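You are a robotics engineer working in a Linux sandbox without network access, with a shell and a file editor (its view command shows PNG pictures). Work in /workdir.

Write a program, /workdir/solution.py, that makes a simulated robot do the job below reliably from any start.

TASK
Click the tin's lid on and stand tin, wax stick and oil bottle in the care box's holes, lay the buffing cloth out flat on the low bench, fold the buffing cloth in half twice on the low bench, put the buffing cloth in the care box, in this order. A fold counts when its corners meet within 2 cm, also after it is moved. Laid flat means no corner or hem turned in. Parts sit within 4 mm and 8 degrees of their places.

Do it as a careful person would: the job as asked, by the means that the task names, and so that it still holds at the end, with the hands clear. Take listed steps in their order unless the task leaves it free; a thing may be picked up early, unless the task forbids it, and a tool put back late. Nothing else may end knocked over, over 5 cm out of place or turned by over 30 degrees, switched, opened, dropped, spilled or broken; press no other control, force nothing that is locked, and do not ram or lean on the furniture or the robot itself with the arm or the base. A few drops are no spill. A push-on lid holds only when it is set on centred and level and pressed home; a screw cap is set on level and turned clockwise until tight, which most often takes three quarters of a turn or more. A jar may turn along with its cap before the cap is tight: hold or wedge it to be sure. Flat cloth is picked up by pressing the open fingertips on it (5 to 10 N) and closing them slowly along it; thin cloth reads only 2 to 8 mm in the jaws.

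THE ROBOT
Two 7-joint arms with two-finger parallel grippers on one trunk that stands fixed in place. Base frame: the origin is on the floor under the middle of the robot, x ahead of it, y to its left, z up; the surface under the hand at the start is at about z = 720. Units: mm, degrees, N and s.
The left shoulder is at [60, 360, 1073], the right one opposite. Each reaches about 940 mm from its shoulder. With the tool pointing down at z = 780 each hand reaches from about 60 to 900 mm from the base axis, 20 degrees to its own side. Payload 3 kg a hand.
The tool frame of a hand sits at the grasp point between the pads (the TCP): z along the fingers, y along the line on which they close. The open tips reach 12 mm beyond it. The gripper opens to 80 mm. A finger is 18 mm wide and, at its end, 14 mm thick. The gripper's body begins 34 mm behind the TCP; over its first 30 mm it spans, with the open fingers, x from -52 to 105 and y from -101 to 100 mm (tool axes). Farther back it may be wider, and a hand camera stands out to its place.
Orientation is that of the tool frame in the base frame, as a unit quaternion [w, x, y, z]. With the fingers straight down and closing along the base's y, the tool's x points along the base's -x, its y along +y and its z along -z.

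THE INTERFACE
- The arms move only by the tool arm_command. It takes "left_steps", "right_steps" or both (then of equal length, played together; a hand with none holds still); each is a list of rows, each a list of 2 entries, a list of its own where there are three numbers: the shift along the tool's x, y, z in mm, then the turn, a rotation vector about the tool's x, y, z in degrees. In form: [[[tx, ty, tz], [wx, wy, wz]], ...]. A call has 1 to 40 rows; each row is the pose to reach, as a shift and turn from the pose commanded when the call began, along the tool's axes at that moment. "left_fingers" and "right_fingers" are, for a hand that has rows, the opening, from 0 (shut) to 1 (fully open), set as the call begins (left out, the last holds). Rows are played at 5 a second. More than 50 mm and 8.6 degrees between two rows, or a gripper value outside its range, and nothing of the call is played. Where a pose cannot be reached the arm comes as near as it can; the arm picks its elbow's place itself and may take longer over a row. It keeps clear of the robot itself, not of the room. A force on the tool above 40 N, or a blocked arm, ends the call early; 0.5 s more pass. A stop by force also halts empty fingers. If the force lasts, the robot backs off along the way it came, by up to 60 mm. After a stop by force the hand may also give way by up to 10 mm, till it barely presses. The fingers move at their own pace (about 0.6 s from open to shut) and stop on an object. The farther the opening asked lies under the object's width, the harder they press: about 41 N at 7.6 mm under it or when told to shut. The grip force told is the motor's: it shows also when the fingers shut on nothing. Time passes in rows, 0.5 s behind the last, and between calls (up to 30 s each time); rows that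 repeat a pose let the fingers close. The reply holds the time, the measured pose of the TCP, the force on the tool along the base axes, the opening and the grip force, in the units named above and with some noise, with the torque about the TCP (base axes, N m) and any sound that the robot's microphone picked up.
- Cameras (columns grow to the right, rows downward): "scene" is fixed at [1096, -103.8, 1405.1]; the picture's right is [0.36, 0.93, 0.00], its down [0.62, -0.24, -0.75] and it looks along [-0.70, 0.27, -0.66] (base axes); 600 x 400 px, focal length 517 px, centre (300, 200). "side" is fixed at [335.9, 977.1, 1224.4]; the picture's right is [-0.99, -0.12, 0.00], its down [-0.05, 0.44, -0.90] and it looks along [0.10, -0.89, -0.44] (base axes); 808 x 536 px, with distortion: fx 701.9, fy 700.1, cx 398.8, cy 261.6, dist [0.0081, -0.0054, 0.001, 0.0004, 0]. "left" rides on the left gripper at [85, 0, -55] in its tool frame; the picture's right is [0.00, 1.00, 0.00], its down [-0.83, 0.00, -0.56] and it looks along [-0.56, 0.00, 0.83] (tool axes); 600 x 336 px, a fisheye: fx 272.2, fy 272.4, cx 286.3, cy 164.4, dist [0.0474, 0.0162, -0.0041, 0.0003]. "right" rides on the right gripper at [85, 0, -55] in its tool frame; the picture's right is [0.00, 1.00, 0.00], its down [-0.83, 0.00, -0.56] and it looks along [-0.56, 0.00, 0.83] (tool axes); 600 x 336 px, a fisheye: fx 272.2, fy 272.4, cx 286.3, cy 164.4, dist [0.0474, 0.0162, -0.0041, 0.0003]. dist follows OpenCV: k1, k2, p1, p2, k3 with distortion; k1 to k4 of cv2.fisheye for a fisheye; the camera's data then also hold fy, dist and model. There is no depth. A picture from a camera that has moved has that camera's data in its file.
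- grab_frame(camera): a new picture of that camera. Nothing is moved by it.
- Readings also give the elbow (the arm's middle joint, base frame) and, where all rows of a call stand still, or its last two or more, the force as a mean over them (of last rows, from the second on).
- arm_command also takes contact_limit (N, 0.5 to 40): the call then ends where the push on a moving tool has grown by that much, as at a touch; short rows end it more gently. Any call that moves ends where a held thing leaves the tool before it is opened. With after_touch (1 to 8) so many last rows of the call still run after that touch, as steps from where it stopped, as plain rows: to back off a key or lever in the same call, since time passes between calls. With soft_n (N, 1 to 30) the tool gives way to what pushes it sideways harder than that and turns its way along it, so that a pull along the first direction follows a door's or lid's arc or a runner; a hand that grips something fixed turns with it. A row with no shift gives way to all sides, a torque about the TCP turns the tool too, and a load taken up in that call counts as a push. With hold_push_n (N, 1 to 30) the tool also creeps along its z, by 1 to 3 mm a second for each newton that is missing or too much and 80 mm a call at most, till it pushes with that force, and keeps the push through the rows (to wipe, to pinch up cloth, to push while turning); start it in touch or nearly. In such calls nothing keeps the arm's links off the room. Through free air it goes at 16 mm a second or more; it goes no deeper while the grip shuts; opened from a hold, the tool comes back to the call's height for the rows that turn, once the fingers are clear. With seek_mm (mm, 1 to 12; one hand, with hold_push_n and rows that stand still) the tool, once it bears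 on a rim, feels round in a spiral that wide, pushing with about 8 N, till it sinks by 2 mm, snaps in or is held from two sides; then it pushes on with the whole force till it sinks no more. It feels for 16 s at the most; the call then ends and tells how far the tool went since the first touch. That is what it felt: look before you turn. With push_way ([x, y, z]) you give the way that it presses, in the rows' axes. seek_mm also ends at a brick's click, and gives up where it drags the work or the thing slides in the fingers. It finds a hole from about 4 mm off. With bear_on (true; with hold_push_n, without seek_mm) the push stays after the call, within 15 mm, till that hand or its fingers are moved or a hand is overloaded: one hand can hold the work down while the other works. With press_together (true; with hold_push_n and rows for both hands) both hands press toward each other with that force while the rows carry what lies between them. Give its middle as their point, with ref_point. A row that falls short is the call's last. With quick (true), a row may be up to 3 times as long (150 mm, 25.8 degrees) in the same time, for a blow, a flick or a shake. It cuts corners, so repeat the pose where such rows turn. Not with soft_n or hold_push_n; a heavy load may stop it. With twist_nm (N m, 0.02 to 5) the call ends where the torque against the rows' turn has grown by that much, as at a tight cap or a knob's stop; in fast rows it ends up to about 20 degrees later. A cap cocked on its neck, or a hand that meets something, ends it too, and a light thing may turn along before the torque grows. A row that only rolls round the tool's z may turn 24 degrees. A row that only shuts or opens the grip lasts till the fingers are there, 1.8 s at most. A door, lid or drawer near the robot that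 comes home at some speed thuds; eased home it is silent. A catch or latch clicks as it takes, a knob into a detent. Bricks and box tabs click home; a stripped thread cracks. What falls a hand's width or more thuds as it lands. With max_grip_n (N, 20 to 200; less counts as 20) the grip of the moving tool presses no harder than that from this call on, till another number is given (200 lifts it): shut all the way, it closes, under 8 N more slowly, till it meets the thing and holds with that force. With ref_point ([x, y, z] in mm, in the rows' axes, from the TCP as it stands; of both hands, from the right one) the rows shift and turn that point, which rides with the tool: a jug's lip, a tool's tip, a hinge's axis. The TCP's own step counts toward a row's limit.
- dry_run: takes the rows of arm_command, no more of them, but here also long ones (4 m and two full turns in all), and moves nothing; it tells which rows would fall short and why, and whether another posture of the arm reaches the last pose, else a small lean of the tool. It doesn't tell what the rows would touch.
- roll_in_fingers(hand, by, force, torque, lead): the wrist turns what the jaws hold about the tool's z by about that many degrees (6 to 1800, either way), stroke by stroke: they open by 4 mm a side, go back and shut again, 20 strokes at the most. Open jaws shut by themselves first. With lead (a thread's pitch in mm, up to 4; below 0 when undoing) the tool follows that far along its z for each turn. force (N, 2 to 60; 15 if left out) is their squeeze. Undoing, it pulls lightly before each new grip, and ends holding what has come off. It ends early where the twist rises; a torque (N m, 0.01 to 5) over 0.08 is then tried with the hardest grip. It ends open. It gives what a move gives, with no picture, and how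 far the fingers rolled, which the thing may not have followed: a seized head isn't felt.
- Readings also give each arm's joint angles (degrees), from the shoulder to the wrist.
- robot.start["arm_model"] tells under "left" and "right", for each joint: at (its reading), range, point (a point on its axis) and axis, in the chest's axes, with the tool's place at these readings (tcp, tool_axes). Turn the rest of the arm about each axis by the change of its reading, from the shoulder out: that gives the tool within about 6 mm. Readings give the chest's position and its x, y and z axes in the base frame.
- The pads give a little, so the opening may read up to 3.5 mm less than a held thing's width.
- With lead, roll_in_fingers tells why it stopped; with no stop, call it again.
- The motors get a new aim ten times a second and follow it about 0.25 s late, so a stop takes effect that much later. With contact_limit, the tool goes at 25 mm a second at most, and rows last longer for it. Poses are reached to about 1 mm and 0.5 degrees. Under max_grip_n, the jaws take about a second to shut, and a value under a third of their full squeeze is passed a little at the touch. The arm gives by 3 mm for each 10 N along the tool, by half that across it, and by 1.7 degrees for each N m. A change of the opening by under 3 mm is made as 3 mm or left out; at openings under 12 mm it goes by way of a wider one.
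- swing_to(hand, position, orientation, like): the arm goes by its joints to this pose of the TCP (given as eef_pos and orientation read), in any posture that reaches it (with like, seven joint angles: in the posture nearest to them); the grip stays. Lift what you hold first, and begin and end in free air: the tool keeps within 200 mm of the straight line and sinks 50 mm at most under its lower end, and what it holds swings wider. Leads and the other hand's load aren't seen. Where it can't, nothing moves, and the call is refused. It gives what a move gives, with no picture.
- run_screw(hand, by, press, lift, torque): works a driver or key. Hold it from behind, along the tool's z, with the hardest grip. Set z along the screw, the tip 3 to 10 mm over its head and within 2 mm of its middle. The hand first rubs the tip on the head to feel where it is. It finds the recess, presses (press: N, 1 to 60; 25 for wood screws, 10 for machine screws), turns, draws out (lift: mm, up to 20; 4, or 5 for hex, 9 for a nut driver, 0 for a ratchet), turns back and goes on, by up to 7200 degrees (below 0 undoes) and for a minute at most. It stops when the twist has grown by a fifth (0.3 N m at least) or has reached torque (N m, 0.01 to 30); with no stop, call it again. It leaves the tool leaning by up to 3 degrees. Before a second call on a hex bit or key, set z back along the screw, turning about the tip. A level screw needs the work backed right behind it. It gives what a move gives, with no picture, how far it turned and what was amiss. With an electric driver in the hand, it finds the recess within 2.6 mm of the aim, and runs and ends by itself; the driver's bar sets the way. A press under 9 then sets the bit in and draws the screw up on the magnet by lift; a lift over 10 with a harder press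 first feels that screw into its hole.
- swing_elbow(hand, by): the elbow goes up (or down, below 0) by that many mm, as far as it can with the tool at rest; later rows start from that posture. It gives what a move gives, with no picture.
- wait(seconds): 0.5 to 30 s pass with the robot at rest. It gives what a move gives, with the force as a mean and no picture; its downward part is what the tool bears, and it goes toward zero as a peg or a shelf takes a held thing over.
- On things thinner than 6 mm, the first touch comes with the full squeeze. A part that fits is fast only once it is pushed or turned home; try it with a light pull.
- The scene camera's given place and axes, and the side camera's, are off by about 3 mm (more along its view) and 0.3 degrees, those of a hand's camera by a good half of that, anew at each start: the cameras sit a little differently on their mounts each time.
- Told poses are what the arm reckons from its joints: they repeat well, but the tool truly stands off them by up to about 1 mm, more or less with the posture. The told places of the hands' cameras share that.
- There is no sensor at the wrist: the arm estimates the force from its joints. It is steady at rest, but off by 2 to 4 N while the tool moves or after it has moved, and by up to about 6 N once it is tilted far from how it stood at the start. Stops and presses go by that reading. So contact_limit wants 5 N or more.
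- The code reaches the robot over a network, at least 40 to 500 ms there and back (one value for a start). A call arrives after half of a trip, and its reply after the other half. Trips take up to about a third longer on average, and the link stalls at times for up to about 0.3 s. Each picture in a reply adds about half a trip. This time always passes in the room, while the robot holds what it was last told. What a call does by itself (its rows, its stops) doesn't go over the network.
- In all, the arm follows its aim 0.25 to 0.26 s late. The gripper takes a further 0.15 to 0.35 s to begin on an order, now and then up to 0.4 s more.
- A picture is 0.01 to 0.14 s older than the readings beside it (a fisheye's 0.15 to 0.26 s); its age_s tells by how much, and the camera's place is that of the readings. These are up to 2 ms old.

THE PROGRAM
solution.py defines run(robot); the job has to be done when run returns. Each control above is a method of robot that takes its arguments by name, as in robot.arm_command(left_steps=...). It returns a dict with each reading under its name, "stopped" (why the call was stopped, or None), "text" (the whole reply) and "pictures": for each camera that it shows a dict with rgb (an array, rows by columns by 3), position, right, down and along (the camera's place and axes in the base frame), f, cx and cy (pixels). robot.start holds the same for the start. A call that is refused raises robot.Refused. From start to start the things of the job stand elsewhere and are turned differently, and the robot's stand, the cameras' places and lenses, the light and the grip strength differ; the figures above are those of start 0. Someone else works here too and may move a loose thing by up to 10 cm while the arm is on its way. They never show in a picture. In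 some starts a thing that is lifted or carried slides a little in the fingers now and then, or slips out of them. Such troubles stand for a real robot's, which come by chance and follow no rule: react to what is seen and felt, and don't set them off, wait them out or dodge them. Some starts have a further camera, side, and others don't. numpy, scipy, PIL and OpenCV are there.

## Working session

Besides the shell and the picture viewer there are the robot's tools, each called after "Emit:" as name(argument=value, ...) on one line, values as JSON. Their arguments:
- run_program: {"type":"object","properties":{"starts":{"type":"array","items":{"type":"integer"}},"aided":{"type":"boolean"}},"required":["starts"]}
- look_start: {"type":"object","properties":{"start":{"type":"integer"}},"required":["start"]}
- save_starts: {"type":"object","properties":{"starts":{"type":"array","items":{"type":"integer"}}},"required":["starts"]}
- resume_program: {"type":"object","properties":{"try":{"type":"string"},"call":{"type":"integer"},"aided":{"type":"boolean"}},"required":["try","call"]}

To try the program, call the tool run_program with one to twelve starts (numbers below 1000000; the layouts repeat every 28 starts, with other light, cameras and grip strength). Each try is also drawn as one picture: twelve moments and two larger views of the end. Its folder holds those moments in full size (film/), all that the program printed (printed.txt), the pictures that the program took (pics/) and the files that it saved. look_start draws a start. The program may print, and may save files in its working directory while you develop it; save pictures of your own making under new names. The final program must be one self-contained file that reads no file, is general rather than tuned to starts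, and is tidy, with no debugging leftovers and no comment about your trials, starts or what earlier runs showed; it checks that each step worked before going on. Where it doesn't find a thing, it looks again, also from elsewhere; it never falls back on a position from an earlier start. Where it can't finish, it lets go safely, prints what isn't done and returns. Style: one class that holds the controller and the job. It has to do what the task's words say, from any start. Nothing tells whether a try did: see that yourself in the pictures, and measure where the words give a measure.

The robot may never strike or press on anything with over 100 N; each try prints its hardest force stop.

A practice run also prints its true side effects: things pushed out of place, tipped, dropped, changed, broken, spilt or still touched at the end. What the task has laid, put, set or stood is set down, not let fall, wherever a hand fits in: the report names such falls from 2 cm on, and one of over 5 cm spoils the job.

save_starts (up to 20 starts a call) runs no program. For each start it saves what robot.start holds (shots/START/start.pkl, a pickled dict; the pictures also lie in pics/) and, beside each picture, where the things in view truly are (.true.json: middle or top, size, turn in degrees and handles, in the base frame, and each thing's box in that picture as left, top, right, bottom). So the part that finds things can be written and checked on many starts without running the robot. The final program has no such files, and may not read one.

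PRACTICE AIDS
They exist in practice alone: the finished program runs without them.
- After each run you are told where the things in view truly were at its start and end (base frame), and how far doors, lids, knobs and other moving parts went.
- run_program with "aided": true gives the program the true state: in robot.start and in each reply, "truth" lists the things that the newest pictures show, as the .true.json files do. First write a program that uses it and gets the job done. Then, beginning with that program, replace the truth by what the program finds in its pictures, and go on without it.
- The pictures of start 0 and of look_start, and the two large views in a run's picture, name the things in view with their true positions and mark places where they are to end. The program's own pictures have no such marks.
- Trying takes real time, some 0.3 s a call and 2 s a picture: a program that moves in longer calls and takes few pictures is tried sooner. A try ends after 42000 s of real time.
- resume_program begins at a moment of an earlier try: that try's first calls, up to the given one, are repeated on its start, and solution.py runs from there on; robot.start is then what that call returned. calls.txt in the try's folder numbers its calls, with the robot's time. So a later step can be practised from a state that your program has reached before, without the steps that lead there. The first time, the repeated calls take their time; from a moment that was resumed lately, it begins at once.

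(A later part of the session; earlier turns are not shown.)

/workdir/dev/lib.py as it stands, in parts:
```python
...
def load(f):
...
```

```bash
cd /workdir; cat dev/fake2.py dev/fake3.py dev/pin.py dev/lib.py dev/show.py dev/mont.py dev/kin.py; ls runs; ls runs/009_start67 | head -50
```

```text
import sys,pickle,json,glob,copy,os; sys.path[:0]=['/workdir','/workdir/dev']
import numpy as np
from kin import L,Rr,Rot
import solution as S
from types import SimpleNamespace as NS
AZ={2:95,7:90,12:90,19:178,22:180,24:90,4:92,23:205,3:-172,20:172}
class Fake:
    class Refused(Exception): pass
    def __init__(s,n):
        s.start=pickle.load(open(f'/workdir/shots/{n}/start.pkl','rb')); th={}
        for f in glob.glob(f'/workdir/shots/{n}/pics/*.true.json'):
            for t in json.load(open(f))['things']:
                if 'centre' in t: th[t['name']]=t
        s.th=th; s.start['truth']=list(th.values())
        s.obj={}
        for k in ('open tin','lid','stick','bottle'):
            t=th[S.TRUE[k]]; s.obj[k]=NS(middle=np.array(t['centre']),axes=S.turn(S.UP,AZ[n])@S.turn((0,1,0),t['tilt']) if t['tilt'] else S.turn(S.UP,t['yaw']),match=0.9,score=1)
        s.box=NS(middle=S.at(th['care box']['centre'],0),axes=np.eye(3))
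        S.spot_box=lambda p:s.box; S.fit_box=lambda v,b:(s.box,np.zeros(2),.5)
        S.search=lambda name,*a:copy.deepcopy(s.obj.get(name)); S.matcher=lambda name,*a,**k:name; S.climb=lambda name,*a,**k:copy.deepcopy(s.obj[name])
        S.dev_picture=lambda *a:None
        s.arm={'left':L,'right':Rr}; s.q={h:np.array(s.start[h+'_joint angles']) for h in s.arm}
        s.c={h:s.arm[h].fk(s.q[h])[:2] for h in s.arm}; s.t=0; s.op={h:80 for h in s.arm}; s.held={}
    def reply(s,stopped=None):
        r={k:v for k,v in s.start.items() if k!='arm_model'}; r['heard']='snap' if 'tin' in s.obj else None; r['clock']=round(s.t,1); r['pictures']={}; r['stopped']=stopped
        for h in s.arm:
            p,R,_,_=s.arm[h].fk(s.q[h]); x,y,z,w=Rot.from_matrix(R).as_quat()
            r[h+'_eef_pos']=p.tolist(); r[h+'_orientation']=[w,x,y,z]; r[h+'_joint angles']=s.q[h].tolist(); r[h+'_opening']=s.op[h]
        return r
    def arm_command(s,**k):
        stop=None
        for h in s.arm:
            if h+'_fingers' in k:
                w=80*k[h+'_fingers']
                if w==0:
                    s.op[h]=s.op[h] if h in s.held else 2
                    for n,o in s.obj.items():
                        if np.linalg.norm(o.middle-s.c[h][0])<35 and h not in s.held:
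                            s.held[h]=(n,(o.middle-s.c[h][0])@s.c[h][1],s.c[h][1].T@o.axes); s.op[h]=2*S.radius(n)-1
                else:
                    s.op[h]=w
                    if h in s.held:
                        o=s.obj[s.held.pop(h)[0]]
                        if S.tilt(o)<40: o.axes=S.turn(S.UP,S.azimuth(o.axes[:,0]))
            if h+'_steps' in k:
                p0,R0=s.c[h]; rows=k[h+'_steps']; assert len(rows)<=40; prev=(p0,R0)
                for t,w in rows:
                    p=p0+R0@np.array(t); R=R0@Rot.from_rotvec(w,degrees=True).as_matrix()
                    assert np.linalg.norm(p-prev[0])<=50.01 and S.angle_between(R,prev[1])<=8.6,(np.linalg.norm(p-prev[0]),S.angle_between(R,prev[1]))
                    prev=(p,R); s.q[h],e,a=s.arm[h].ik(p,R,s.q[h],it=25); s.c[h]=s.arm[h].fk(s.q[h])[:2]
                    if e+3*a>4: print('short',h,round(e+3*a),p.round(),s.q[h].round()); break
                    if h in s.held:
                        n,m,a=s.held[h]; o=s.obj[n]; o.middle=p+R@m; o.axes=R@a; X=S.outside(n,o)
                        if 'contact_limit' in k:
                            if n=='lid' and o.middle[2]<s.obj['open tin'].middle[2]+16:
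                                s.obj['tin']=s.obj.pop('open tin'); del s.obj['lid']; s.held[h]=('tin',m+(0,0,12),a); stop='touch'; break
                            if (X[:,2]-S.terrain(s.box,X)).min()<0.5: stop='touch'; break
        s.t+=len(rows)/5+0.7
        return s.reply(stop)
    def dry_run(s,**k):
        for h in s.arm:
            if h+'_steps' in k:
                p0,R0=s.c[h]; q=s.q[h]; assert len(k[h+'_steps'])<=40
                for i,(t,w) in enumerate(k[h+'_steps']):
                    p=p0+R0@np.array(t); R=R0@Rot.from_rotvec(w,degrees=True).as_matrix()
                    q,e,a=s.arm[h].ik(p,R,q,it=30)
                    if e+3*a>2: return {h+' hand would fall short':f'row {i} {e:.0f} {a:.0f} {q.round()}'}
        return {}
    def swing_to(s,hand,position,orientation,like):
        w,x,y,z=orientation; s.q[hand],e,a=s.arm[hand].ik(np.array(position),Rot.from_quat([x,y,z,w]).as_matrix(),like); assert e<1
        s.c[hand]=s.arm[hand].fk(s.q[hand])[:2]; s.t+=2.5; return s.reply()
    def grab_frame(s,camera):
        s.t+=0.3
        return {'pictures':{camera:dict(s.start['pictures'][camera])},'truth':s.start['truth']}
if __name__=='__main__':
    os.chdir('/workdir/dev/tmp')
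    for n in map(int,sys.argv[1:]):
        open('log.txt','w').close(); f=Fake(n); S.run(f); os.rename('log.txt',f'log{n}.txt')
        print(n,'t %.0f'%f.t,{k:(o.middle-f.box.middle).round().astype(int).tolist() for k,o in f.obj.items()},'dry fails',open(f'log{n}.txt').read().count('FAIL'))
        os.system(f'grep -A6 ERROR log{n}.txt | cut -c1-200')
import sys,os; sys.path[:0]=['/workdir','/workdir/dev']
import numpy as np, cv2, inspect
import fake2; from fake2 import S, NS
def poly(P):
    P=np.array([S.at(p,722) for p in P]); return np.vstack([np.linspace(a,b,int(np.linalg.norm(b-a)/2),endpoint=False) for a,b in zip(P,np.roll(P,-1,0))])
def install(f):
    bx,by=f.box.middle[:2]; f.cl=poly([(bx-70,by+400),(bx-90,by+520),(bx+50,by+560),(bx+90,by+380)])
    S.cloth_outline=lambda p,m,*a,**k:poly([m[:2]+d for d in ((0,0),(-80,0),(-80,80*np.sign(by+480-m[1])),(0,80*np.sign(by+480-m[1])))]) if inspect.stack()[1].function=='sight_corners' else f.cl
    J=S.CareBoxJob
    if not hasattr(J,'o'): J.o={k:getattr(J,k) for k in ('let_go','picture')}
    def let_go(job,hands,**k):
        who=inspect.stack()[1].function; l,r=job.aim['left'][0][:2],job.aim['right'][0][:2]; X=np.array([1.,0]); Y=np.array([0,1.])
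        if who=='take_next_corner': u=S.unit(l-r); f.cl=poly([r,l,r+240*u+240*np.array([u[1],-u[0]])])
        if who=='lay_outward': x=max(r[0]-250,bx-150); f.cl=poly([(x,r[1]-10),(x,r[1]+335),(r[0],r[1]+335),(r[0],r[1]-10)])
        if who=='lay_inward': a=r-(18,15); f.cl=poly([a,a+350*Y,a+350*X+350*Y,a+350*X]); print('   flat at',(a-(bx,by)).round())
        if who=='fold_outward': a=r+(20,-15); f.cl=poly([a-175*X,a-175*X+350*Y,a+350*Y,a]); print('   fold at',(a-175*X-(bx,by)).round())
        if who=='fold_sideways': a=l-(87,15); f.cl=poly([a,a+175*Y,a+175*X+175*Y,a+175*X])
        return J.o['let_go'](job,hands,**k)
    J.let_go=let_go
    def picture(job,hand):
        p,a=job.pose(hand); return {'position':p+a@S.CAMERA_AT}
    J.picture=picture
    S.lowest_sight=lambda p:S.unit(f.c['left'][0]+(30,-20,-410)-p['position'])
if __name__=='__main__':
    os.chdir(os.environ.get('T','/workdir/dev/tmp'))
    for n in map(int,sys.argv[1:]):
        open('log.txt','w').close(); f=fake2.Fake(n); install(f); S.run(f); os.rename('log.txt',f'log{n}.txt')
        print(n,f.box.middle,'t %.0f'%f.t,{k:(o.middle-f.box.middle).round().astype(int).tolist() for k,o in f.obj.items()},'dry fails',open(f'log{n}.txt').read().count('FAIL'))
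        os.system(f'grep -B1 -A0 ERROR log{n}.txt | cut -c1-200|head -8; grep -A12 FATAL log{n}.txt')
exec(open('/workdir/dev/lib.py').read())
import re
R=sys.argv[1]; rows=[]
for d in sorted(glob.glob(f'runs/{R}_start*')):
    fs=sorted(glob.glob(d+'/p*_take_corners.pkl')); D=[pickle.load(open(f,'rb')) for f in fs]
    prev={}
    for f,x in zip(fs,D):
        L=x['last']; h='left' if np.linalg.norm(x['pic']['position']-L['left_eef_pos'])<110 else 'right'
        t=th(x,'buffing cloth'); 
        if not t: continue
        p=np.array(L[h+'_eef_pos']); q=L[h+'_orientation']; A=Rotation.from_quat(q[1:]+q[:1]).as_matrix(); K=np.array(t['own_corners'])
        if p[2]>780: prev[h]=K; continue
        k=np.linalg.norm(prev[h]-p,axis=1).argmin(); along=-unit(at(A[:,0],0)); y=unit(at(A[:,1],0)); y*=1 if h=='left' else -1
        y=-y if (np.mean(K,0)-p)@y<0 else y
        r0=p-prev[h][k]; mv=K[k]-prev[h][k]; other=np.sort(np.linalg.norm(prev[h]-p,axis=1))[1]
        rows.append((round(r0@along),round(r0@y),h[0],L[h+'_opening'],round(mv@along),round(mv@y),round(mv[2]),round(p[2],1),round(other),d[-2:],os.path.basename(f)[1:4]))
for r in sorted(rows,key=lambda r:(r[1]//3,r[0])): print('a%d b%d %s op%.1f mv(%d,%d,%d) z%.1f o%d %s:%s'%r,end=' | ')
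print(len(rows),sum(r[3]>0.7 for r in rows))
import sys,pickle,glob,os,json,time; sys.path.insert(0,'/workdir/dev')
for f in sorted(glob.glob('/workdir/src/[a-e]_*.py')): exec(compile(open(f).read(),f,'exec'))
from mont import mont
NAME={'open tin':'polish tin','tin':'polish tin','lid':'polish lid','stick':'wax stick','bottle':'oil bottle'}
def th(d,name):
    for t in d['truth'] or []:
        if t['name']==name and 'centre' in t: return t
WH={}
def load(f):
    d=pickle.load(open(f,'rb')); p=d['pic']
    if 'tint' not in p:
        st=int(f.split('_start')[1].split('/')[0]); cam='left' if np.linalg.norm(p['position']-d['last']['left_eef_pos'])<110 else 'right'
        if 'white' in d: w=d['white']
        else:
            if (st,cam) not in WH: WH[st,cam]=bench_tint(pickle.load(open(f'/workdir/shots/{st}/start.pkl','rb'))['pictures'][cam])
            w=WH[st,cam]
        L_=d['last']; q=L_[cam+'_orientation']; d['pose']=(np.array(L_[cam+'_eef_pos']),Rotation.from_quat(q[1:]+q[:1]).as_matrix()); d['pic']=prepare(p,w,d['pose'],L_[cam+'_opening'])
    return d
def draw(p,name,t,h=60,sc=2.2,o=None):
    pts,nor,col=surface(name,2.5); X=pts@t.axes.T+t.middle; vis=((nor@t.axes.T)*(p['position']-X)).sum(1)>0
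    u=project(p,t.middle); uv=(project(p,X)-u+h-.5)*sc+sc/2-.5
    o=cv2.resize(cv2.getRectSubPix(p['rgb'][:,:,::-1].copy(),(2*h,2*h),(float(u[0]),float(u[1]))),None,fx=sc,fy=sc,interpolation=cv2.INTER_CUBIC)
    cv2.polylines(o,[cv2.convexHull(uv.round().astype(np.int32))],True,(0,0,255),1)
    top=uv[pts[:,2]>height(name)/2-1.1]; cv2.polylines(o,[cv2.convexHull(top.round().astype(np.int32))],True,(255,255,0),1)
    return o
import sys,pickle,glob,os; sys.path.insert(0,'/workdir/dev')
import numpy as np,cv2
from base1 import ortho,project
from mont import mont
def th(d,name):
    for t in d['truth'] or []:
        if t['name']==name and 'centre' in t: return t
def top(f,res=1.6,z=722,half=290):
    d=pickle.load(open(f,'rb')); t=th(d,'buffing cloth'); c=np.array(t['centre'])
    x0,y0=c[0]-half,c[1]-half
    o=ortho(d['pic'],x0,x0+2*half,y0,y0+2*half,z,res)[:,:,::-1].copy()
    for k in t['own_corners']: cv2.circle(o,(int((k[1]-y0)/res),int((k[0]-x0)/res)),3,(0,0,255),-1)
    cv2.putText(o,f.split('/')[-2][4:]+' '+os.path.basename(f)[1:-4]+' %.2f'%t['lies_open'],(3,14),0,0.5,(0,255,255),1)
    return o
def raw(f):
    d=pickle.load(open(f,'rb')); t=th(d,'buffing cloth'); o=d['pic']['rgb'][:,:,::-1].copy()
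    if t:
      for k in project(d['pic'],np.array(t['own_corners'])): cv2.circle(o,tuple(int(v) for v in np.clip(k,-999,999)),2,(0,0,255),-1)
    cv2.putText(o,f.split('/')[-2][4:]+' '+os.path.basename(f)[1:-4],(3,14),0,0.5,(0,255,255),1)
    return o
if __name__=='__main__':
    mode,cols,sc=sys.argv[1],int(sys.argv[2]),float(sys.argv[3])
    mont([top(f,sc) if mode=='top' else raw(f) for f in sys.argv[4:]],'/workdir/dev/m.png',cols,1 if mode=='top' else sc)
import sys,cv2,numpy as np,os
def mont(files,out,cols=2,scale=1.0):
    ims=[]
    for f in files:
        im=cv2.imread(f) if isinstance(f,str) else f
        if scale!=1: im=cv2.resize(im,None,fx=scale,fy=scale,interpolation=cv2.INTER_CUBIC if scale>1 else cv2.INTER_AREA)
        if isinstance(f,str): cv2.putText(im,os.path.basename(f)[:-4],(4,14),0,0.5,(0,255,255),1)
        ims.append(im)
    h=max(i.shape[0] for i in ims); w=max(i.shape[1] for i in ims)
    ims=[cv2.copyMakeBorder(i,0,h-i.shape[0],0,w-i.shape[1],cv2.BORDER_CONSTANT) for i in ims]
    while len(ims)%cols: ims.append(np.zeros_like(ims[0]))
    cv2.imwrite(out,np.vstack([np.hstack(ims[i:i+cols]) for i in range(0,len(ims),cols)]))
if __name__=='__main__':
    mont(sys.argv[3:],'/workdir/dev/m.png',int(sys.argv[1]),float(sys.argv[2]))
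import numpy as np, pickle
from scipy.spatial.transform import Rotation as Rot
d=pickle.load(open('/workdir/shots/0/start.pkl','rb'))
CH=np.array([0,0,1073.0])
DOWN = np.diag([-1.0, 1.0, -1.0])
def rz(d): return Rot.from_euler('z', d, degrees=True).as_matrix()
def ry(d): return Rot.from_euler('y', d, degrees=True).as_matrix()
def rx(d): return Rot.from_euler('x', d, degrees=True).as_matrix()
def rod(a,t):
    K=np.array([[0,-a[2],a[1]],[a[2],0,-a[0]],[-a[1],a[0],0]]); return np.eye(3)+np.sin(t)*K+(1-np.cos(t))*K@K
class Arm:
    def __init__(s,h):
        m=d['arm_model'][h]; s.q0=np.array(m['at']); s.lim=np.array(m['range']); s.P=np.array(m['point']); s.A=np.array(m['axis']); s.A/=np.linalg.norm(s.A,axis=1)[:,None]
        s.tcp=np.array(m['tcp']); s.R0=Rot.from_matrix(np.array(m['tool_axes']).T).as_matrix()
    def fk(s,q):
        R=np.eye(3); t=np.zeros(3); P=[];A=[]
        for i in range(7):
            p=R@s.P[i]+t; a=R@s.A[i]; P.append(p+CH);A.append(a)
            Q=rod(a,np.radians(q[i]-s.q0[i])); R=Q@R; t=Q@(t-p)+p
        return R@s.tcp+t+CH,R@s.R0,np.array(P),np.array(A)
    def ik(s,p,R,q,it=60,w=0.02):
        q=np.array(q,float)
        mid=s.lim.mean(1); half=(s.lim[:,1]-s.lim[:,0])/2
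        for k in range(it):
            p0,R0,P,A=s.fk(q)
            e=np.r_[p-p0,200*Rot.from_matrix(R@R0.T).as_rotvec()]
            if k>3 and np.linalg.norm(e)<0.1: break
            J=np.vstack([np.cross(A,p0-P).T,200*A.T])
            u=(q-mid)/half
            W=np.diag(np.clip(1-u**8,0.01,1))
            Ji=W@J.T@np.linalg.inv(J@W@J.T+100*np.eye(6))
            dq=Ji@e+(np.eye(7)-Ji@J)@(-w*u**5)*(k<it-15)
            dq*=min(1,0.2/max(np.abs(dq).max(),1e-9))
            q=np.clip(q+np.degrees(dq),s.lim[:,0],s.lim[:,1])
        p0,R0,P,A=s.fk(q)
        return q,np.linalg.norm(p-p0),np.degrees(Rot.from_matrix(R@R0.T).magnitude())
    def move(s,q,p,R,verbose=True,name=''):
        p=np.array(p,float); p0,R0,_,_=s.fk(q); rv=Rot.from_matrix(R0.T@R).as_rotvec()
        n=int(max(np.linalg.norm(p-p0)/40,np.degrees(np.linalg.norm(rv))/8))+1; worst=0; zmin=1e9
        for t in np.arange(1,n+1)/n:
            q,e,a=s.ik(p0+(p-p0)*t,R0@Rot.from_rotvec(rv*t).as_matrix(),q,it=25); worst=max(worst,e+a*3); zmin=min(zmin,s.fk(q)[2][3:,2].min())
        P=s.fk(q)[2]
        if verbose: print(name,'q',q.round().astype(int),'err %.1f %.1f worst %.1f'%(e,a,worst),'elbow',P[3].round(),'wrist',P[4].round(),'zmin %.0f'%zmin,'marg %.0f'%min((q-s.lim[:,0]).min(),(s.lim[:,1]-q).min()))
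        return q
def frame(z,x):
    z=np.array(z,float); z/=np.linalg.norm(z); x=np.array(x,float); x-=z*(x@z); x/=np.linalg.norm(x)
    return np.column_stack([x,np.cross(z,x),z])
L=Arm('left');Rr=Arm('right')
if __name__=='__main__':
    print(L.fk([4.8, 29.5, 1.3, 139.5, -3.4, 10.8, 9.4])[0], Rr.fk([49.4, 20.5, 5.3, 124.8, -3.3, 34.8, 57.1])[0])
    def hz(az,el=0): return [np.cos(np.radians(az))*np.cos(np.radians(el)),np.sin(np.radians(az))*np.cos(np.radians(el)),np.sin(np.radians(el))]
    for az in (30,45,60,90):
      for nm,x in (('camup',[0,0,1]),('camdown',[0,0,-1])):
        q=Rr.move(Rr.q0,[500,200,1000],frame(hz(az),x),name=f'R az{az} {nm}')
        q=Rr.move(q,[500,200,1450],frame(hz(az),x),name=f'   high')
    for az in (-10,-45,-60,-90):
      for nm,x in (('camup',[0,0,1]),('camdown',[0,0,-1])):
        q=L.move(L.q0,[600,100,1000],frame(hz(az),x),name=f'L az{az} {nm}')
003_start4
004_start0
005_start0
005_start5
005_start6
006_start0
006_start1
006_start10
006_start11
006_start13
006_start14
006_start4
006_start5
006_start6
006_start7
007_start19
007_start2
007_start20
007_start22
007_start23
007_start3
007_start4
007_start7
008_start28
008_start30
008_start31
008_start32
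008_start33
008_start35
008_start47
008_start48
008_start51
009_start56
009_start58
009_start59
009_start60
009_start61
009_start63
009_start65
009_start66
009_start67
009_start75
009_start76
009_start79
calls.txt
film
film.png
log.txt
p003_find_box.pkl
p005_find_box.pkl
p007_find_box.pkl
p009_find_box.pkl
p014_survey.pkl
p017_survey.pkl
p020_survey.pkl
p024_pick.pkl
p038_survey.pkl
p041_survey.pkl
p044_survey.pkl
p047_pick.pkl
p054_close_tin.pkl
p071_survey.pkl
p074_survey.pkl
p077_survey.pkl
p080_pick.pkl
p087_stow.pkl
p094_stow.pkl
p098_pick.pkl
p105_stow.pkl
p112_stow.pkl
p117_pick.pkl
p124_stow.pkl
p131_stow.pkl
p133_overlook.pkl
p135_overlook.pkl
p141_catch_lowest_corner.pkl
p144_catch_lowest_corner.pkl
p146_catch_lowest_corner.pkl
p148_catch_lowest_corner.pkl
p156_overlook.pkl
p158_take_corners.pkl
p162_take_corners.pkl
p166_take_corners.pkl
p170_take_corners.pkl
p174_take_corners.pkl
p178_take_corners.pkl
p189_overlook.pkl
p191_overlook.pkl
p197_catch_lowest_corner.pkl
p200_catch_lowest_corner.pkl
p202_catch_lowest_corner.pkl
p204_catch_lowest_corner.pkl
p212_overlook.pkl
p214_take_corners.pkl
```

View /workdir/runs/009_start67/film.png

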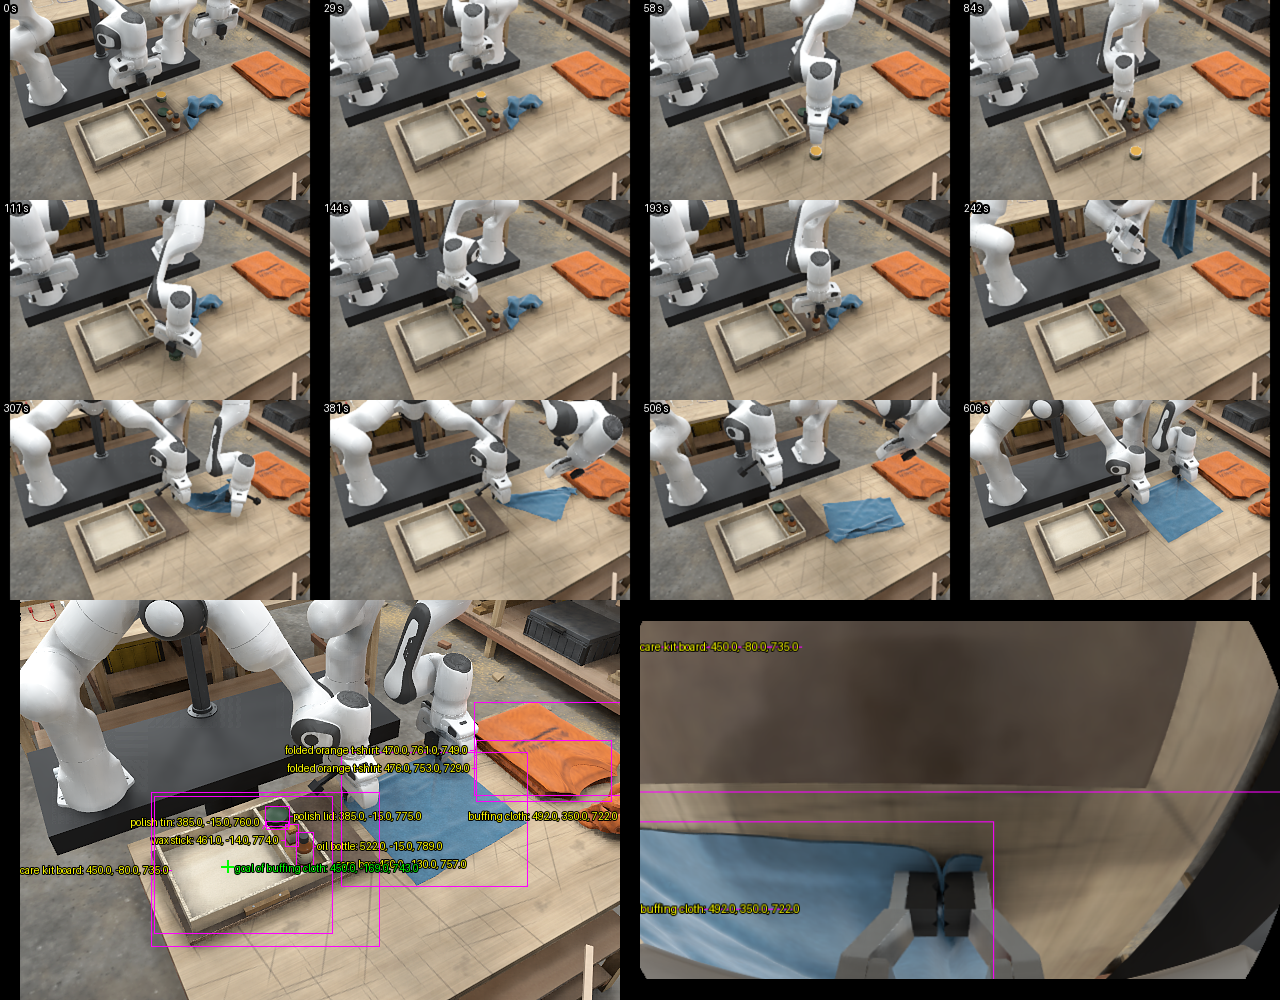

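```bash
cd /workdir; tail -50 runs/009_start67/log.txt | cut -c1-230; echo; tail -30 runs/009_start76/log.txt | cut -c1-230; ls runs/009_start67/film runs/009_start67/pics | head -40; tail -5 runs/009_start67/calls.txt
```

```text
  #309 picture left overlook 
     cloth [[687, 161, 721], [682, 509, 724], [337, 521, 721], [341, 176, 721]] top 731.0 open 0.95
  #310 l t=577.9 rt=2867 n=6  at [ 643.  349. 1098.] err [-0.3 -1.3 -0.8] 0.4 F [ 1. -2. -1.] op 79.7 J [-13, 28, 19, 75, -6, 108, 6]  
  #311 picture left overlook 
     cloth [[687, 161, 721], [682, 509, 724], [337, 521, 721], [341, 176, 721]] top 731.0 open 0.95
  sheet area 0.96 [340. 338. 346. 338.] stray 5
  #312 l t=580.3 rt=2872 n=6  at [580. 340. 958.] err [ 0.4 -0.2 -1.1] 0.4 F [ 2. -2. -2.] op 79.7 J [-14, 24, 18, 102, -5, 89, 6]  
  #313 picture left overlook 
     cloth [[687, 161, 721], [682, 509, 724], [337, 521, 721], [341, 176, 721]] top 731.0 open 0.95
  #314 r t=585.6 rt=2882 n=17  at [364. 192. 826.] err [-0.  -0.3 -2. ] 0.3 F [-0. -1.  1.] op 60.0 J [63, 34, -2, 109, 2, 37, -31]  
  #314 l t=585.6 rt=2882 n=17  at [360. 501. 829.] err [1.1 0.8 0.7] 0.4 F [ 1. -2.  1.] op 59.5 J [-34, -1, 9, 164, -1, 22, -114]  
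  #315 picture right take_corners 
     cloth [[687, 161, 721], [682, 509, 724], [337, 521, 721], [341, 176, 721]] top 731.0 open 0.95
    corner [346. 174.] angle 95 [7.6 1.6]
  #316 picture left take_corners 
     cloth [[687, 161, 721], [682, 509, 724], [337, 521, 721], [341, 176, 721]] top 731.0 open 0.95
    corner [338. 518.] angle 94 [2.  3.9]
  #317 r t=588.0 rt=2890 n=4  at [366. 190. 741.] err [ 0.3 -0.6 -0.2] 0.3 F [-1.  0.  1.] op 28.1 J [63, 44, -2, 106, 3, 30, -32]  
  #317 l t=588.0 rt=2890 n=4  at [358. 504. 741.] err [0.7 1.9 0.2] 0.3 F [ 0. -2.  1.] op 27.6 J [-26, 22, -4, 163, -18, -5, -101]  
  #318 r t=589.6 rt=2897 n=4 hold_p at [365. 189. 734.] err [ 0.2 -0.8 -6.9] 0.2 F [-0.  0.  4.] op 28.1 J [63, 45, -2, 106, 3, 29, -32]  
  #318 l t=589.6 rt=2897 n=4 hold_p at [359. 504. 734.] err [ 0.3 -0.4 -7.1] 0.2 F [ 1. -2.  1.] op 27.6 J [-25, 23, -5, 162, -18, -6, -101]  
  #319 r t=592.5 rt=2915 n=2 hold_p at [366. 190. 734.] err [0.7 1.  0. ] 0.2 F [-0. -1.  0.] op 2.4 J [63, 45, -2, 106, 3, 29, -32] stopped in row 1 (left hand): the force on the tool passed its limit at 40 N (the readings are fr
  #319 l t=592.5 rt=2915 n=2 hold_p at [359. 504. 734.] err [0.1 0.6 0. ] 0.1 F [ 1. -3.  0.] op 0.0 J [-25, 23, -5, 162, -18, -6, -101] stopped in row 1 (left hand): the force on the tool passed its limit at 40 N (the readings ar
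  #320 picture right take_corners 
     cloth [[680, 165, 721], [672, 514, 724], [334, 521, 721], [352, 178, 721]] top 732.0 open 0.94
  #321 picture left take_corners 
     cloth [[680, 165, 721], [672, 514, 724], [334, 521, 721], [352, 178, 721]] top 732.0 open 0.94
  #322 l t=595.1 rt=2931 n=2  at [360. 504. 734.] err [ 0.6 -0.2 -0.3] 0.1 F [ 2. -2.  4.] op 39.6 J [-25, 24, -5, 162, -18, -6, -101]  {'stops so far': '1, the hardest at 40 N'}
  #323 l t=596.7 rt=2941 n=4  at [358. 503. 803.] err [-0.4 -1.  -0.9] 0.3 F [ 1. -1. -1.] op 40.1 J [-44, 6, 16, 166, -7, 12, -110]  {'stops so far': '1, the hardest at 40 N'}
  #324 l t=598.1 rt=2951 n=3  at [358. 502. 828.] err [-0.3 -0.2 -0.3] 0.6 F [ 1. -3. -1.] op 60.0 J [-44, -1, 19, 165, 1, 21, -115]  {'stops so far': '1, the hardest at 40 N'}
  #325 picture left take_corners 
     cloth [[678, 167, 721], [669, 514, 724], [319, 521, 721], [352, 178, 721]] top 732.0 open 0.95
    corner [320. 519.] angle 94 [0.7 1.6]
  #326 l t=600.1 rt=2966 n=4  at [345. 499. 740.] err [ 0.3  0.4 -0.6] 0.5 F [2. 1. 3.] op 28.1 J [-24, 22, -9, 164, -28, -7, -94]  {'stops so far': '1, the hardest at 40 N'}
  #327 l t=601.6 rt=2977 n=4 hold_p at [345. 499. 736.] err [ 0.2  0.5 -4.8] 0.5 F [1. 0. 1.] op 28.1 J [-23, 23, -9, 164, -27, -8, -94]  {'stops so far': '1, the hardest at 40 N'}
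  #328 l t=604.2 rt=3005 n=2 hold_p at [345. 499. 734.] err [-0.4 -0.2 -2.2] 0.2 F [-0.  0.  4.] op 0.0 J [-23, 23, -10, 164, -27, -8, -94]  {'stops so far': '1, the hardest at 40 N'}
  #329 picture left take_corners 
     cloth [[678, 167, 721], [669, 514, 724], [319, 521, 721], [352, 178, 721]] top 732.0 open 0.95
  #330 l t=605.5 rt=3024 n=2  at [346. 499. 734.] err [1.1 0.  0.1] 0.2 F [ 0. -2.  3.] op 23.3 J [-23, 23, -9, 164, -27, -8, -94] stopped in row 1 (left hand): the force on the tool passed its limit at 40 N (the readings are from
FATAL ^
  File "solution.py", line 1003, in let_go
    self.stay(hands, 2, width)
    ~~~~~~~~~^^^^^^^^^^^^^^^^^
  File "solution.py", line 524, in stay
    return self.play({hand: [self.aim[hand]] * rows for hand in hands}, fingers, **options)
           ~~~~~~~~~^^^^^^^^^^^^^^^^^^^^^^^^^^^^^^^^^^^^^^^^^^^^^^^^^^^^^^^^^^^^^^^^^^^^^^^
  File "solution.py", line 509, in play
    raise RuntimeError(stopped or 'an arm fell short')
RuntimeError: stopped in row 1 (left hand): the force on the tool passed its limit at 40 N (the readings are from after the stop); the commanded pose is now the measured one


    corner [455. 636.] angle 99 [1.8 2. ]
  #291 r t=534.1 rt=2349 n=18  at [428. 304. 828.] err [ 0.3  0.3 -0.1] 0.2 F [ 0. -2. -1.] op 59.7 J [49, 57, 18, 68, -18, 57, -14]  
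  #291 l t=534.1 rt=2349 n=18  at [467. 620. 828.] err [ 0.1 -0.   0.1] 0.4 F [1. 2. 0.] op 59.4 J [-21, 16, -11, 140, 7, 24, -134]  
  #292 picture right take_corners 
     cloth [[625, 601, 722], [456, 636, 730], [412, 293, 723], [613, 274, 722]] top 743.0 open 0.67
    corner [414. 293.] angle 90 [2.2 0.7]
  #293 picture left take_corners 
     cloth [[625, 601, 722], [456, 636, 730], [412, 293, 723], [613, 274, 722]] top 743.0 open 0.67
    corner [457. 633.] angle 96 [2.4 3.7]
  #294 r t=537.1 rt=2360 n=4  at [429. 305. 742.] err [-0.3  0.2  1.1] 0.2 F [-1. -1. -0.] op 27.9 J [51, 67, 16, 63, -19, 52, -14]  
  #294 l t=537.1 rt=2360 n=4  at [469. 617. 741.] err [-0.2 -0.1  0.1] 0.4 F [ 1.  0. -0.] op 27.6 J [-25, 30, -5, 137, 11, 14, -137]  
  #295 r t=538.6 rt=2368 n=4 hold_p at [430. 306. 734.] err [ 0.3  1.2 -7.2] 0.3 F [ 1. -2.  7.] op 27.9 J [51, 69, 16, 62, -19, 52, -14]  
  #295 l t=538.6 rt=2368 n=4 hold_p at [469. 618. 734.] err [ 0.2  0.4 -7.1] 0.1 F [-1.  0. 11.] op 27.3 J [-26, 32, -5, 136, 11, 12, -137]  
  #296 r t=544.6 rt=2409 n=2 hold_p at [430. 306. 734.] err [0.3 0.3 0. ] 0.3 F [ 2. -2.  7.] op 2.1 J [51, 69, 16, 62, -19, 52, -14]  
  #296 l t=544.6 rt=2409 n=2 hold_p at [469. 618. 734.] err [ 0.1 -0.1  0.3] 0.3 F [1. 1. 7.] op 2.1 J [-26, 32, -4, 136, 11, 12, -137]  
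  #297 picture right take_corners 
     cloth [[614, 605, 723], [456, 629, 721], [428, 293, 721], [596, 273, 723]] top 741.0 open 0.65
  #298 picture left take_corners 
     cloth [[614, 605, 723], [456, 629, 721], [428, 293, 721], [596, 273, 723]] top 741.0 open 0.65
  #299 l t=550.7 rt=2461 n=22  at [ 728.  596. 1086.] err [ 1.  -1.1 -4.1] 0.7 F [ 2.  0. -1.] op 2.1 J [-16, 30, -5, 74, 3, 77, -111]  
  #299 r t=550.7 rt=2461 n=22  at [ 728.  282. 1084.] err [ 1.8  0.3 -5.5] 0.8 F [-3.  1.  1.] op 2.1 J [23, 67, 46, 50, 2, 10, -59]  
  #300 r t=556.2 rt=2498 n=24  at [350. 281. 737.] err [ 1.9 -0.1 -2.3] 0.5 F [ 0. -1.  0.] op 1.8 J [52, 57, 16, 85, -21, 41, -13]  
  #300 l t=556.2 rt=2498 n=24  at [350. 596. 739.] err [ 1.2 -0.8 -0.4] 0.2 F [ 1.  1. -2.] op 2.1 J [-37, 24, 0, 156, 11, 0, -138]  
  #301 l t=557.6 rt=2506 n=3 hold_p at [350. 596. 734.] err [ 1.7 -0.7 -4.6] 0.2 F [1. 1. 0.] op 2.1 J [-37, 25, 0, 156, 11, 0, -138]  
  #301 r t=557.6 rt=2506 n=3 hold_p at [351. 282. 735.] err [ 0.2  0.4 -1.9] 0.0 F [ 0. -2.  4.] op 1.8 J [52, 57, 16, 84, -21, 41, -13]  
  #302 l t=560.0 rt=2520 n=2  at [350. 597. 734.] err [ 0.2  0.1 -0.2] 0.1 F [0. 2. 2.] op 27.9 J [-37, 25, 0, 156, 11, 0, -138]  
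  #302 r t=560.0 rt=2520 n=2  at [350. 282. 735.] err [-0.1  0.   0.3] 0.1 F [-1. -2.  1.] op 27.9 J [52, 57, 16, 84, -21, 41, -13]  
  #303 l t=561.5 rt=2526 n=4  at [349. 596. 802.] err [-1.  -0.5 -2.3] 0.1 F [ 2.  2. -2.] op 28.2 J [-32, 10, -6, 160, 6, 11, -134]  
  #303 r t=561.5 rt=2526 n=4  at [350. 281. 801.] err [-0.6 -0.2 -3.6] 0.1 F [-0. -0. -1.] op 27.9 J [51, 49, 18, 88, -19, 46, -14]  
  #304 r t=564.3 rt=2531 n=10  at [ 431.   31. 1000.] err [ 1.1 -0.6 -0.3] 0.2 F [ 1. -0.  0.] op 27.9 J [25, 4, 21, 126, -1, 51, -42]  
runs/009_start67/film:
00_0s.png
01_29s.png
02_58s.png
03_84s.png
04_111s.png
05_144s.png
06_193s.png
07_242s.png
08_307s.png
09_381s.png
10_506s.png
11_606s.png

runs/009_start67/pics:
000_left.json
000_left.png
000_right.json
000_right.png
000_scene.json
000_scene.png
000_side.json
000_side.png
003_left.json
003_left.png
006_left.json
006_left.png
008_left.json
008_left.png
011_left.json
011_left.png
017_left.json
017_left.png
021_left.json
021_left.png
024_left.json
024_left.png
029_left.json
029_left.png
048_left.json
326 600.1 s arm_command
327 601.6 s arm_command
328 604.2 s arm_command
329 604.5 s grab_frame
330 605.5 s arm_command
```

```bash
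cd /workdir; python dev/pin.py 009 | tr '|' '\n' | awk '{print $1,$2,$3,$4,$5,$6,$7}' | paste - - - | cut -c1-200; cat shots/0/pics/*scene*.true.json | python -c "
import json,sys
d=json.load(sys.stdin)
for t in d['things']:
    if 'cloth' in t['name'] or 'box' in t['name']: print(t)
print([k for k in d])"
```

```text
a-18 b-72 r op1.7 mv(-6,1,-3) z736.1 o165	a-19 b-50 r op0.0 mv(-9,-8,-7) z736.7 o236	a44 b-51 l op2.6 mv(40,-8,-13) z735.2 o171
a-17 b-47 r op0.0 mv(-8,-5,-8) z736.3 o232	a-8 b-44 r op0.0 mv(0,-9,-7) z736.4 o225	a46 b-33 l op1.8 mv(0,-3,14) z735.2 o218
a18 b-27 l op0.0 mv(0,-15,-1) z734.3 o37	a26 b-25 l op0.0 mv(0,-14,0) z734.2 o42	a-15 b-18 l op2.6 mv(1,-3,0) z734.5 o88
a10 b-13 l op7.2 mv(-3,4,0) z735.0 o144	a-17 b-10 l op3.2 mv(1,-7,-2) z734.4 o119	a2 b-9 l op1.2 mv(-2,0,-5) z735.5 o15
a35 b-9 l op2.1 mv(-1,-7,15) z734.2 o201	a25 b1 r op2.1 mv(-1,2,9) z734.4 o278	a5 b3 l op0.0 mv(2,5,-1) z734.8 o138
a6 b8 l op0.7 mv(1,0,-1) z734.5 o30	a11 b6 l op0.0 mv(-1,7,-1) z734.1 o84	a6 b11 l op0.0 mv(0,10,-18) z734.4 o165
a7 b10 l op0.0 mv(1,11,-1) z734.8 o134	a10 b11 l op3.2 mv(0,6,-1) z734.3 o34	a19 b11 l op0.0 mv(-2,11,0) z734.2 o88
a13 b13 l op2.4 mv(-1,5,0) z734.1 o240	a15 b13 r op1.7 mv(5,14,-1) z733.9 o196	a16 b14 l op0.0 mv(-2,-16,-1) z735.4 o86
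a16 b14 r op2.7 mv(6,3,-1) z733.6 o149	a16 b14 r op2.0 mv(3,3,-6) z733.6 o315	a20 b14 l op0.0 mv(0,13,0) z734.4 o172
a7 b15 l op2.7 mv(1,13,-9) z734.9 o316	a11 b15 l op0.0 mv(1,3,0) z735.1 o129	a13 b16 r op2.7 mv(-3,16,0) z733.8 o331
a15 b15 r op2.3 mv(4,15,0) z734.0 o153	a15 b17 r op2.4 mv(7,7,-1) z735.2 o134	a16 b16 r op2.1 mv(2,16,-2) z733.8 o186
a17 b15 r op0.0 mv(0,0,0) z734.1 o100	a17 b16 r op2.5 mv(7,8,-1) z735.7 o157	a17 b15 l op0.0 mv(4,3,-6) z733.6 o108
a17 b15 l op0.0 mv(4,4,-5) z733.9 o110	a17 b16 l op3.1 mv(6,14,-2) z734.0 o207	a17 b15 l op2.1 mv(7,1,-9) z734.2 o157
a18 b16 r op2.5 mv(0,16,-4) z733.9 o142	a18 b15 l op0.0 mv(-2,-18,-11) z735.0 o76	a19 b17 l op0.0 mv(-3,-5,-6) z734.2 o312
a25 b17 l op0.0 mv(-1,15,0) z733.9 o87	a-25 b20 l op0.0 mv(-3,16,-8) z735.0 o37	a15 b20 l op2.2 mv(-1,9,0) z733.7 o238
a16 b19 l op2.1 mv(1,2,0) z735.2 o241	a16 b20 l op0.0 mv(1,0,0) z734.5 o51	a19 b19 l op0.0 mv(2,2,-3) z733.8 o103
a19 b20 l op8.9 mv(2,18,-5) z733.9 o207	a20 b20 l op0.0 mv(2,-6,0) z734.5 o38	a20 b20 l op0.0 mv(0,9,-5) z733.4 o81
a21 b19 l op0.0 mv(2,-14,1) z736.2 o75	a21 b20 l op0.0 mv(0,2,-3) z733.8 o101	a21 b20 l op0.0 mv(1,-13,-5) z734.9 o75
a22 b19 r op0.0 mv(3,0,0) z734.2 o102	a22 b20 l op0.0 mv(2,-14,-6) z734.6 o62	a28 b18 l op0.0 mv(-1,14,0) z734.2 o57
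a9 b22 l op0.0 mv(1,16,-11) z734.3 o163	a17 b22 l op0.0 mv(0,-3,0) z734.1 o323	a17 b21 l op2.2 mv(-1,9,-2) z733.9 o105
a17 b21 l op0.0 mv(-1,1,0) z734.9 o34	a18 b21 l op0.0 mv(-1,-4,-1) z733.7 o186	a19 b22 l op2.4 mv(-2,10,-8) z733.5 o133
a19 b21 l op0.0 mv(0,0,-1) z733.9 o32	a20 b21 l op9.9 mv(-3,5,0) z734.5 o315	a23 b22 l op0.0 mv(-3,19,0) z734.3 o57
a-19 b24 l op0.0 mv(1,16,-18) z735.1 o43	a14 b25 r op2.4 mv(2,11,0) z734.1 o323	a16 b24 r op0.5 mv(1,12,0) z733.9 o179
a17 b24 r op2.2 mv(1,11,0) z734.0 o181	a22 b25 l op0.0 mv(1,2,0) z734.8 o50	a23 b26 l op0.0 mv(1,3,0) z733.7 o81
a23 b25 l op0.0 mv(0,0,0) z734.0 o321	a24 b26 l op0.0 mv(4,-17,0) z734.9 o58	a25 b26 l op0.0 mv(0,5,-3) z733.6 o97
a25 b24 l op2.4 mv(2,5,-4) z734.6 o43	a26 b24 l op1.9 mv(6,-10,-1) z737.2 o71	a26 b24 l op0.0 mv(2,0,-3) z734.0 o96
a26 b24 l op0.0 mv(1,-13,-2) z735.0 o78	a27 b24 r op1.9 mv(2,12,0) z734.4 o100	a14 b28 l op2.4 mv(0,10,-2) z734.0 o158
a22 b27 l op0.0 mv(2,7,0) z733.6 o181	a22 b31 r op1.7 mv(3,16,0) z733.8 o180	a27 b32 l op0.0 mv(6,2,6) z733.5 o181
a27 b32 l op1.9 mv(0,19,0) z733.6 o71	a29 b31 l op0.0 mv(3,2,0) z734.7 o54	a29 b30 l op0.0 mv(3,-16,0) z734.8 o53
87 37     		
{'name': 'buffing cloth', 'centre': [473.0, 325.0, 741.0], 'corners': [[576.0, 234.0, 736.0], [476.0, 452.0, 744.0], [433.0, 428.0, 721.0], [455.0, 212.0, 721.0]], 'top_z': 788.0, 'own_corners': [[433.0, 428.0, 721.0], [475.0, 312.0, 721.0], [546.0, 234.0, 721.0], [396.0, 324.0, 721.0]], 'lies_open': 0.22, 'box': [337, 176, 455, 263]}
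{'name': 'care box', 'top': [500.0, -119.0, 743.0], 'size': [219.0, 222.0], 'yaw': -90.0}
{'name': 'care box', 'centre': [500.0, -80.0, 757.0], 'size': [315.0, 240.0, 40.0], 'yaw': -90.0, 'tilt': 0, 'foot_top_z': [737.0, 777.0], 'box': [80, 195, 303, 369]}
['time_s', 'things']
```

```bash
cd /workdir; for d in runs/009_start*; do grep -E "n=2 hold_p" -A1 $d/log.txt | grep -E "^  #[0-9]+ l .*(n=2 hold_p|at \[ *4[0-9][0-9]\. +[0-9]+\. 1[34])" | grep -B1 -E " 1[34][0-9][0-9]\.\]" | grep -oE "at \[[^]]*\]|op [0-9.]+" | paste - - - - ; done; ls runs/004_start0 runs/005_start5| head -30; cat runs/009_start67/pics/000_scene.json | head -c 600
```

```text
at [466. 432. 735.]	op 3.8	at [ 481.  356. 1396.]	op 3.0
at [512. 622. 741.]	op 3.5	at [ 482.  361. 1397.]	op 3.2
at [337. 689. 734.]	op 3.2	at [ 480.  363. 1399.]	op 3.2
at [405. 348. 736.]	op 3.2	at [ 480.  362. 1397.]	op 3.2
at [466. 381. 732.]	op 2.6	at [ 478.  362. 1399.]	op 2.6
at [606. 527. 735.]	op 7.8	at [ 479.  360. 1396.]	op 5.4
at [559. 609. 734.]	op 4.3	at [ 480.  361. 1397.]	op 3.8
at [476. 447. 742.]	op 6.6	at [ 482.  358. 1397.]	op 4.8
at [381. 557. 735.]	op 5.1	at [ 479.  354. 1396.]	op 5.1
at [373. 579. 735.]	op 3.7	at [ 478.  357. 1398.]	op 3.5
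at [382. 588. 736.]	op 3.5	at [ 482.  360. 1398.]	op 3.5
at [419. 253. 735.]	op 2.6	at [ 481.  362. 1398.]	op 2.6
at [541. 397. 735.]	op 4.5	at [ 481.  288. 1397.]	op 3.9
at [407. 187. 736.]	op 2.7	at [ 481.  292. 1398.]	op 2.7
at [678. 247. 733.]	op 9.3	at [ 478.  338. 1396.]	op 7.5
at [442. 542. 734.]	op 2.8	at [ 480.  361. 1398.]	op 2.8
at [396. 367. 735.]	op 4.8	at [ 482.  362. 1397.]	op 4.8
at [420. 359. 732.]	op 2.2	at [ 476.  361. 1400.]	op 2.2
at [405. 394. 736.]	op 6.2	at [ 481.  360. 1397.]	op 4.8
at [428. 356. 732.]	op 7.8	at [ 478.  359. 1401.]	op 35.6
at [461. 389. 732.]	op 2.0	at [ 480.  288. 1397.]	op 2.0
at [502. 368. 734.]	op 4.8	at [ 480.  339. 1398.]	op 4.6
at [380. 200. 733.]	op 2.6	at [ 481.  338. 1398.]	op 2.6
at [510. 436. 735.]	op 3.6	at [ 480.  340. 1397.]	op 3.6
at [523. 484. 734.]	op 3.6	at [ 481.  343. 1396.]	op 3.6
at [552. 443. 734.]	op 3.3	at [ 481.  359. 1396.]	op 3.0
at [597. 632. 734.]	op 2.7	at [ 481.  358. 1396.]	op 2.4
at [546. 466. 732.]	op 13.3	at [ 479.  359. 1400.]	op 4.0
at [448. 279. 735.]	op 5.0	at [ 481.  364. 1396.]	op 4.7
at [627. 253. 735.]	op 1.1	at [ 483.  360. 1398.]	op 0.7
at [534. 539. 733.]	op 3.2	at [ 480.  359. 1396.]	op 3.2
runs/004_start0:
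calls.txt
film
film.png
pics
printed.txt
solution.py

runs/005_start5:
calls.txt
film
film.png
pics
printed.txt
solution.py
{"position": [1228.4, -370.1, 1662.9], "right": [0.4829, 0.8757, 0.0], "down": [0.596, -0.3287, -0.7326], "along": [-0.6415, 0.3538, -0.6806], "f": 549.5, "cx": 300.0, "cy": 200.0, "age_s": 0.075}
```

```bash
cd /workdir; python dev/show.py raw 2 1.0 runs/009_start76/p29[2378]_*.pkl runs/009_start67/p313*.pkl runs/009_start67/p321*.pkl
```

```text
(no output)
```

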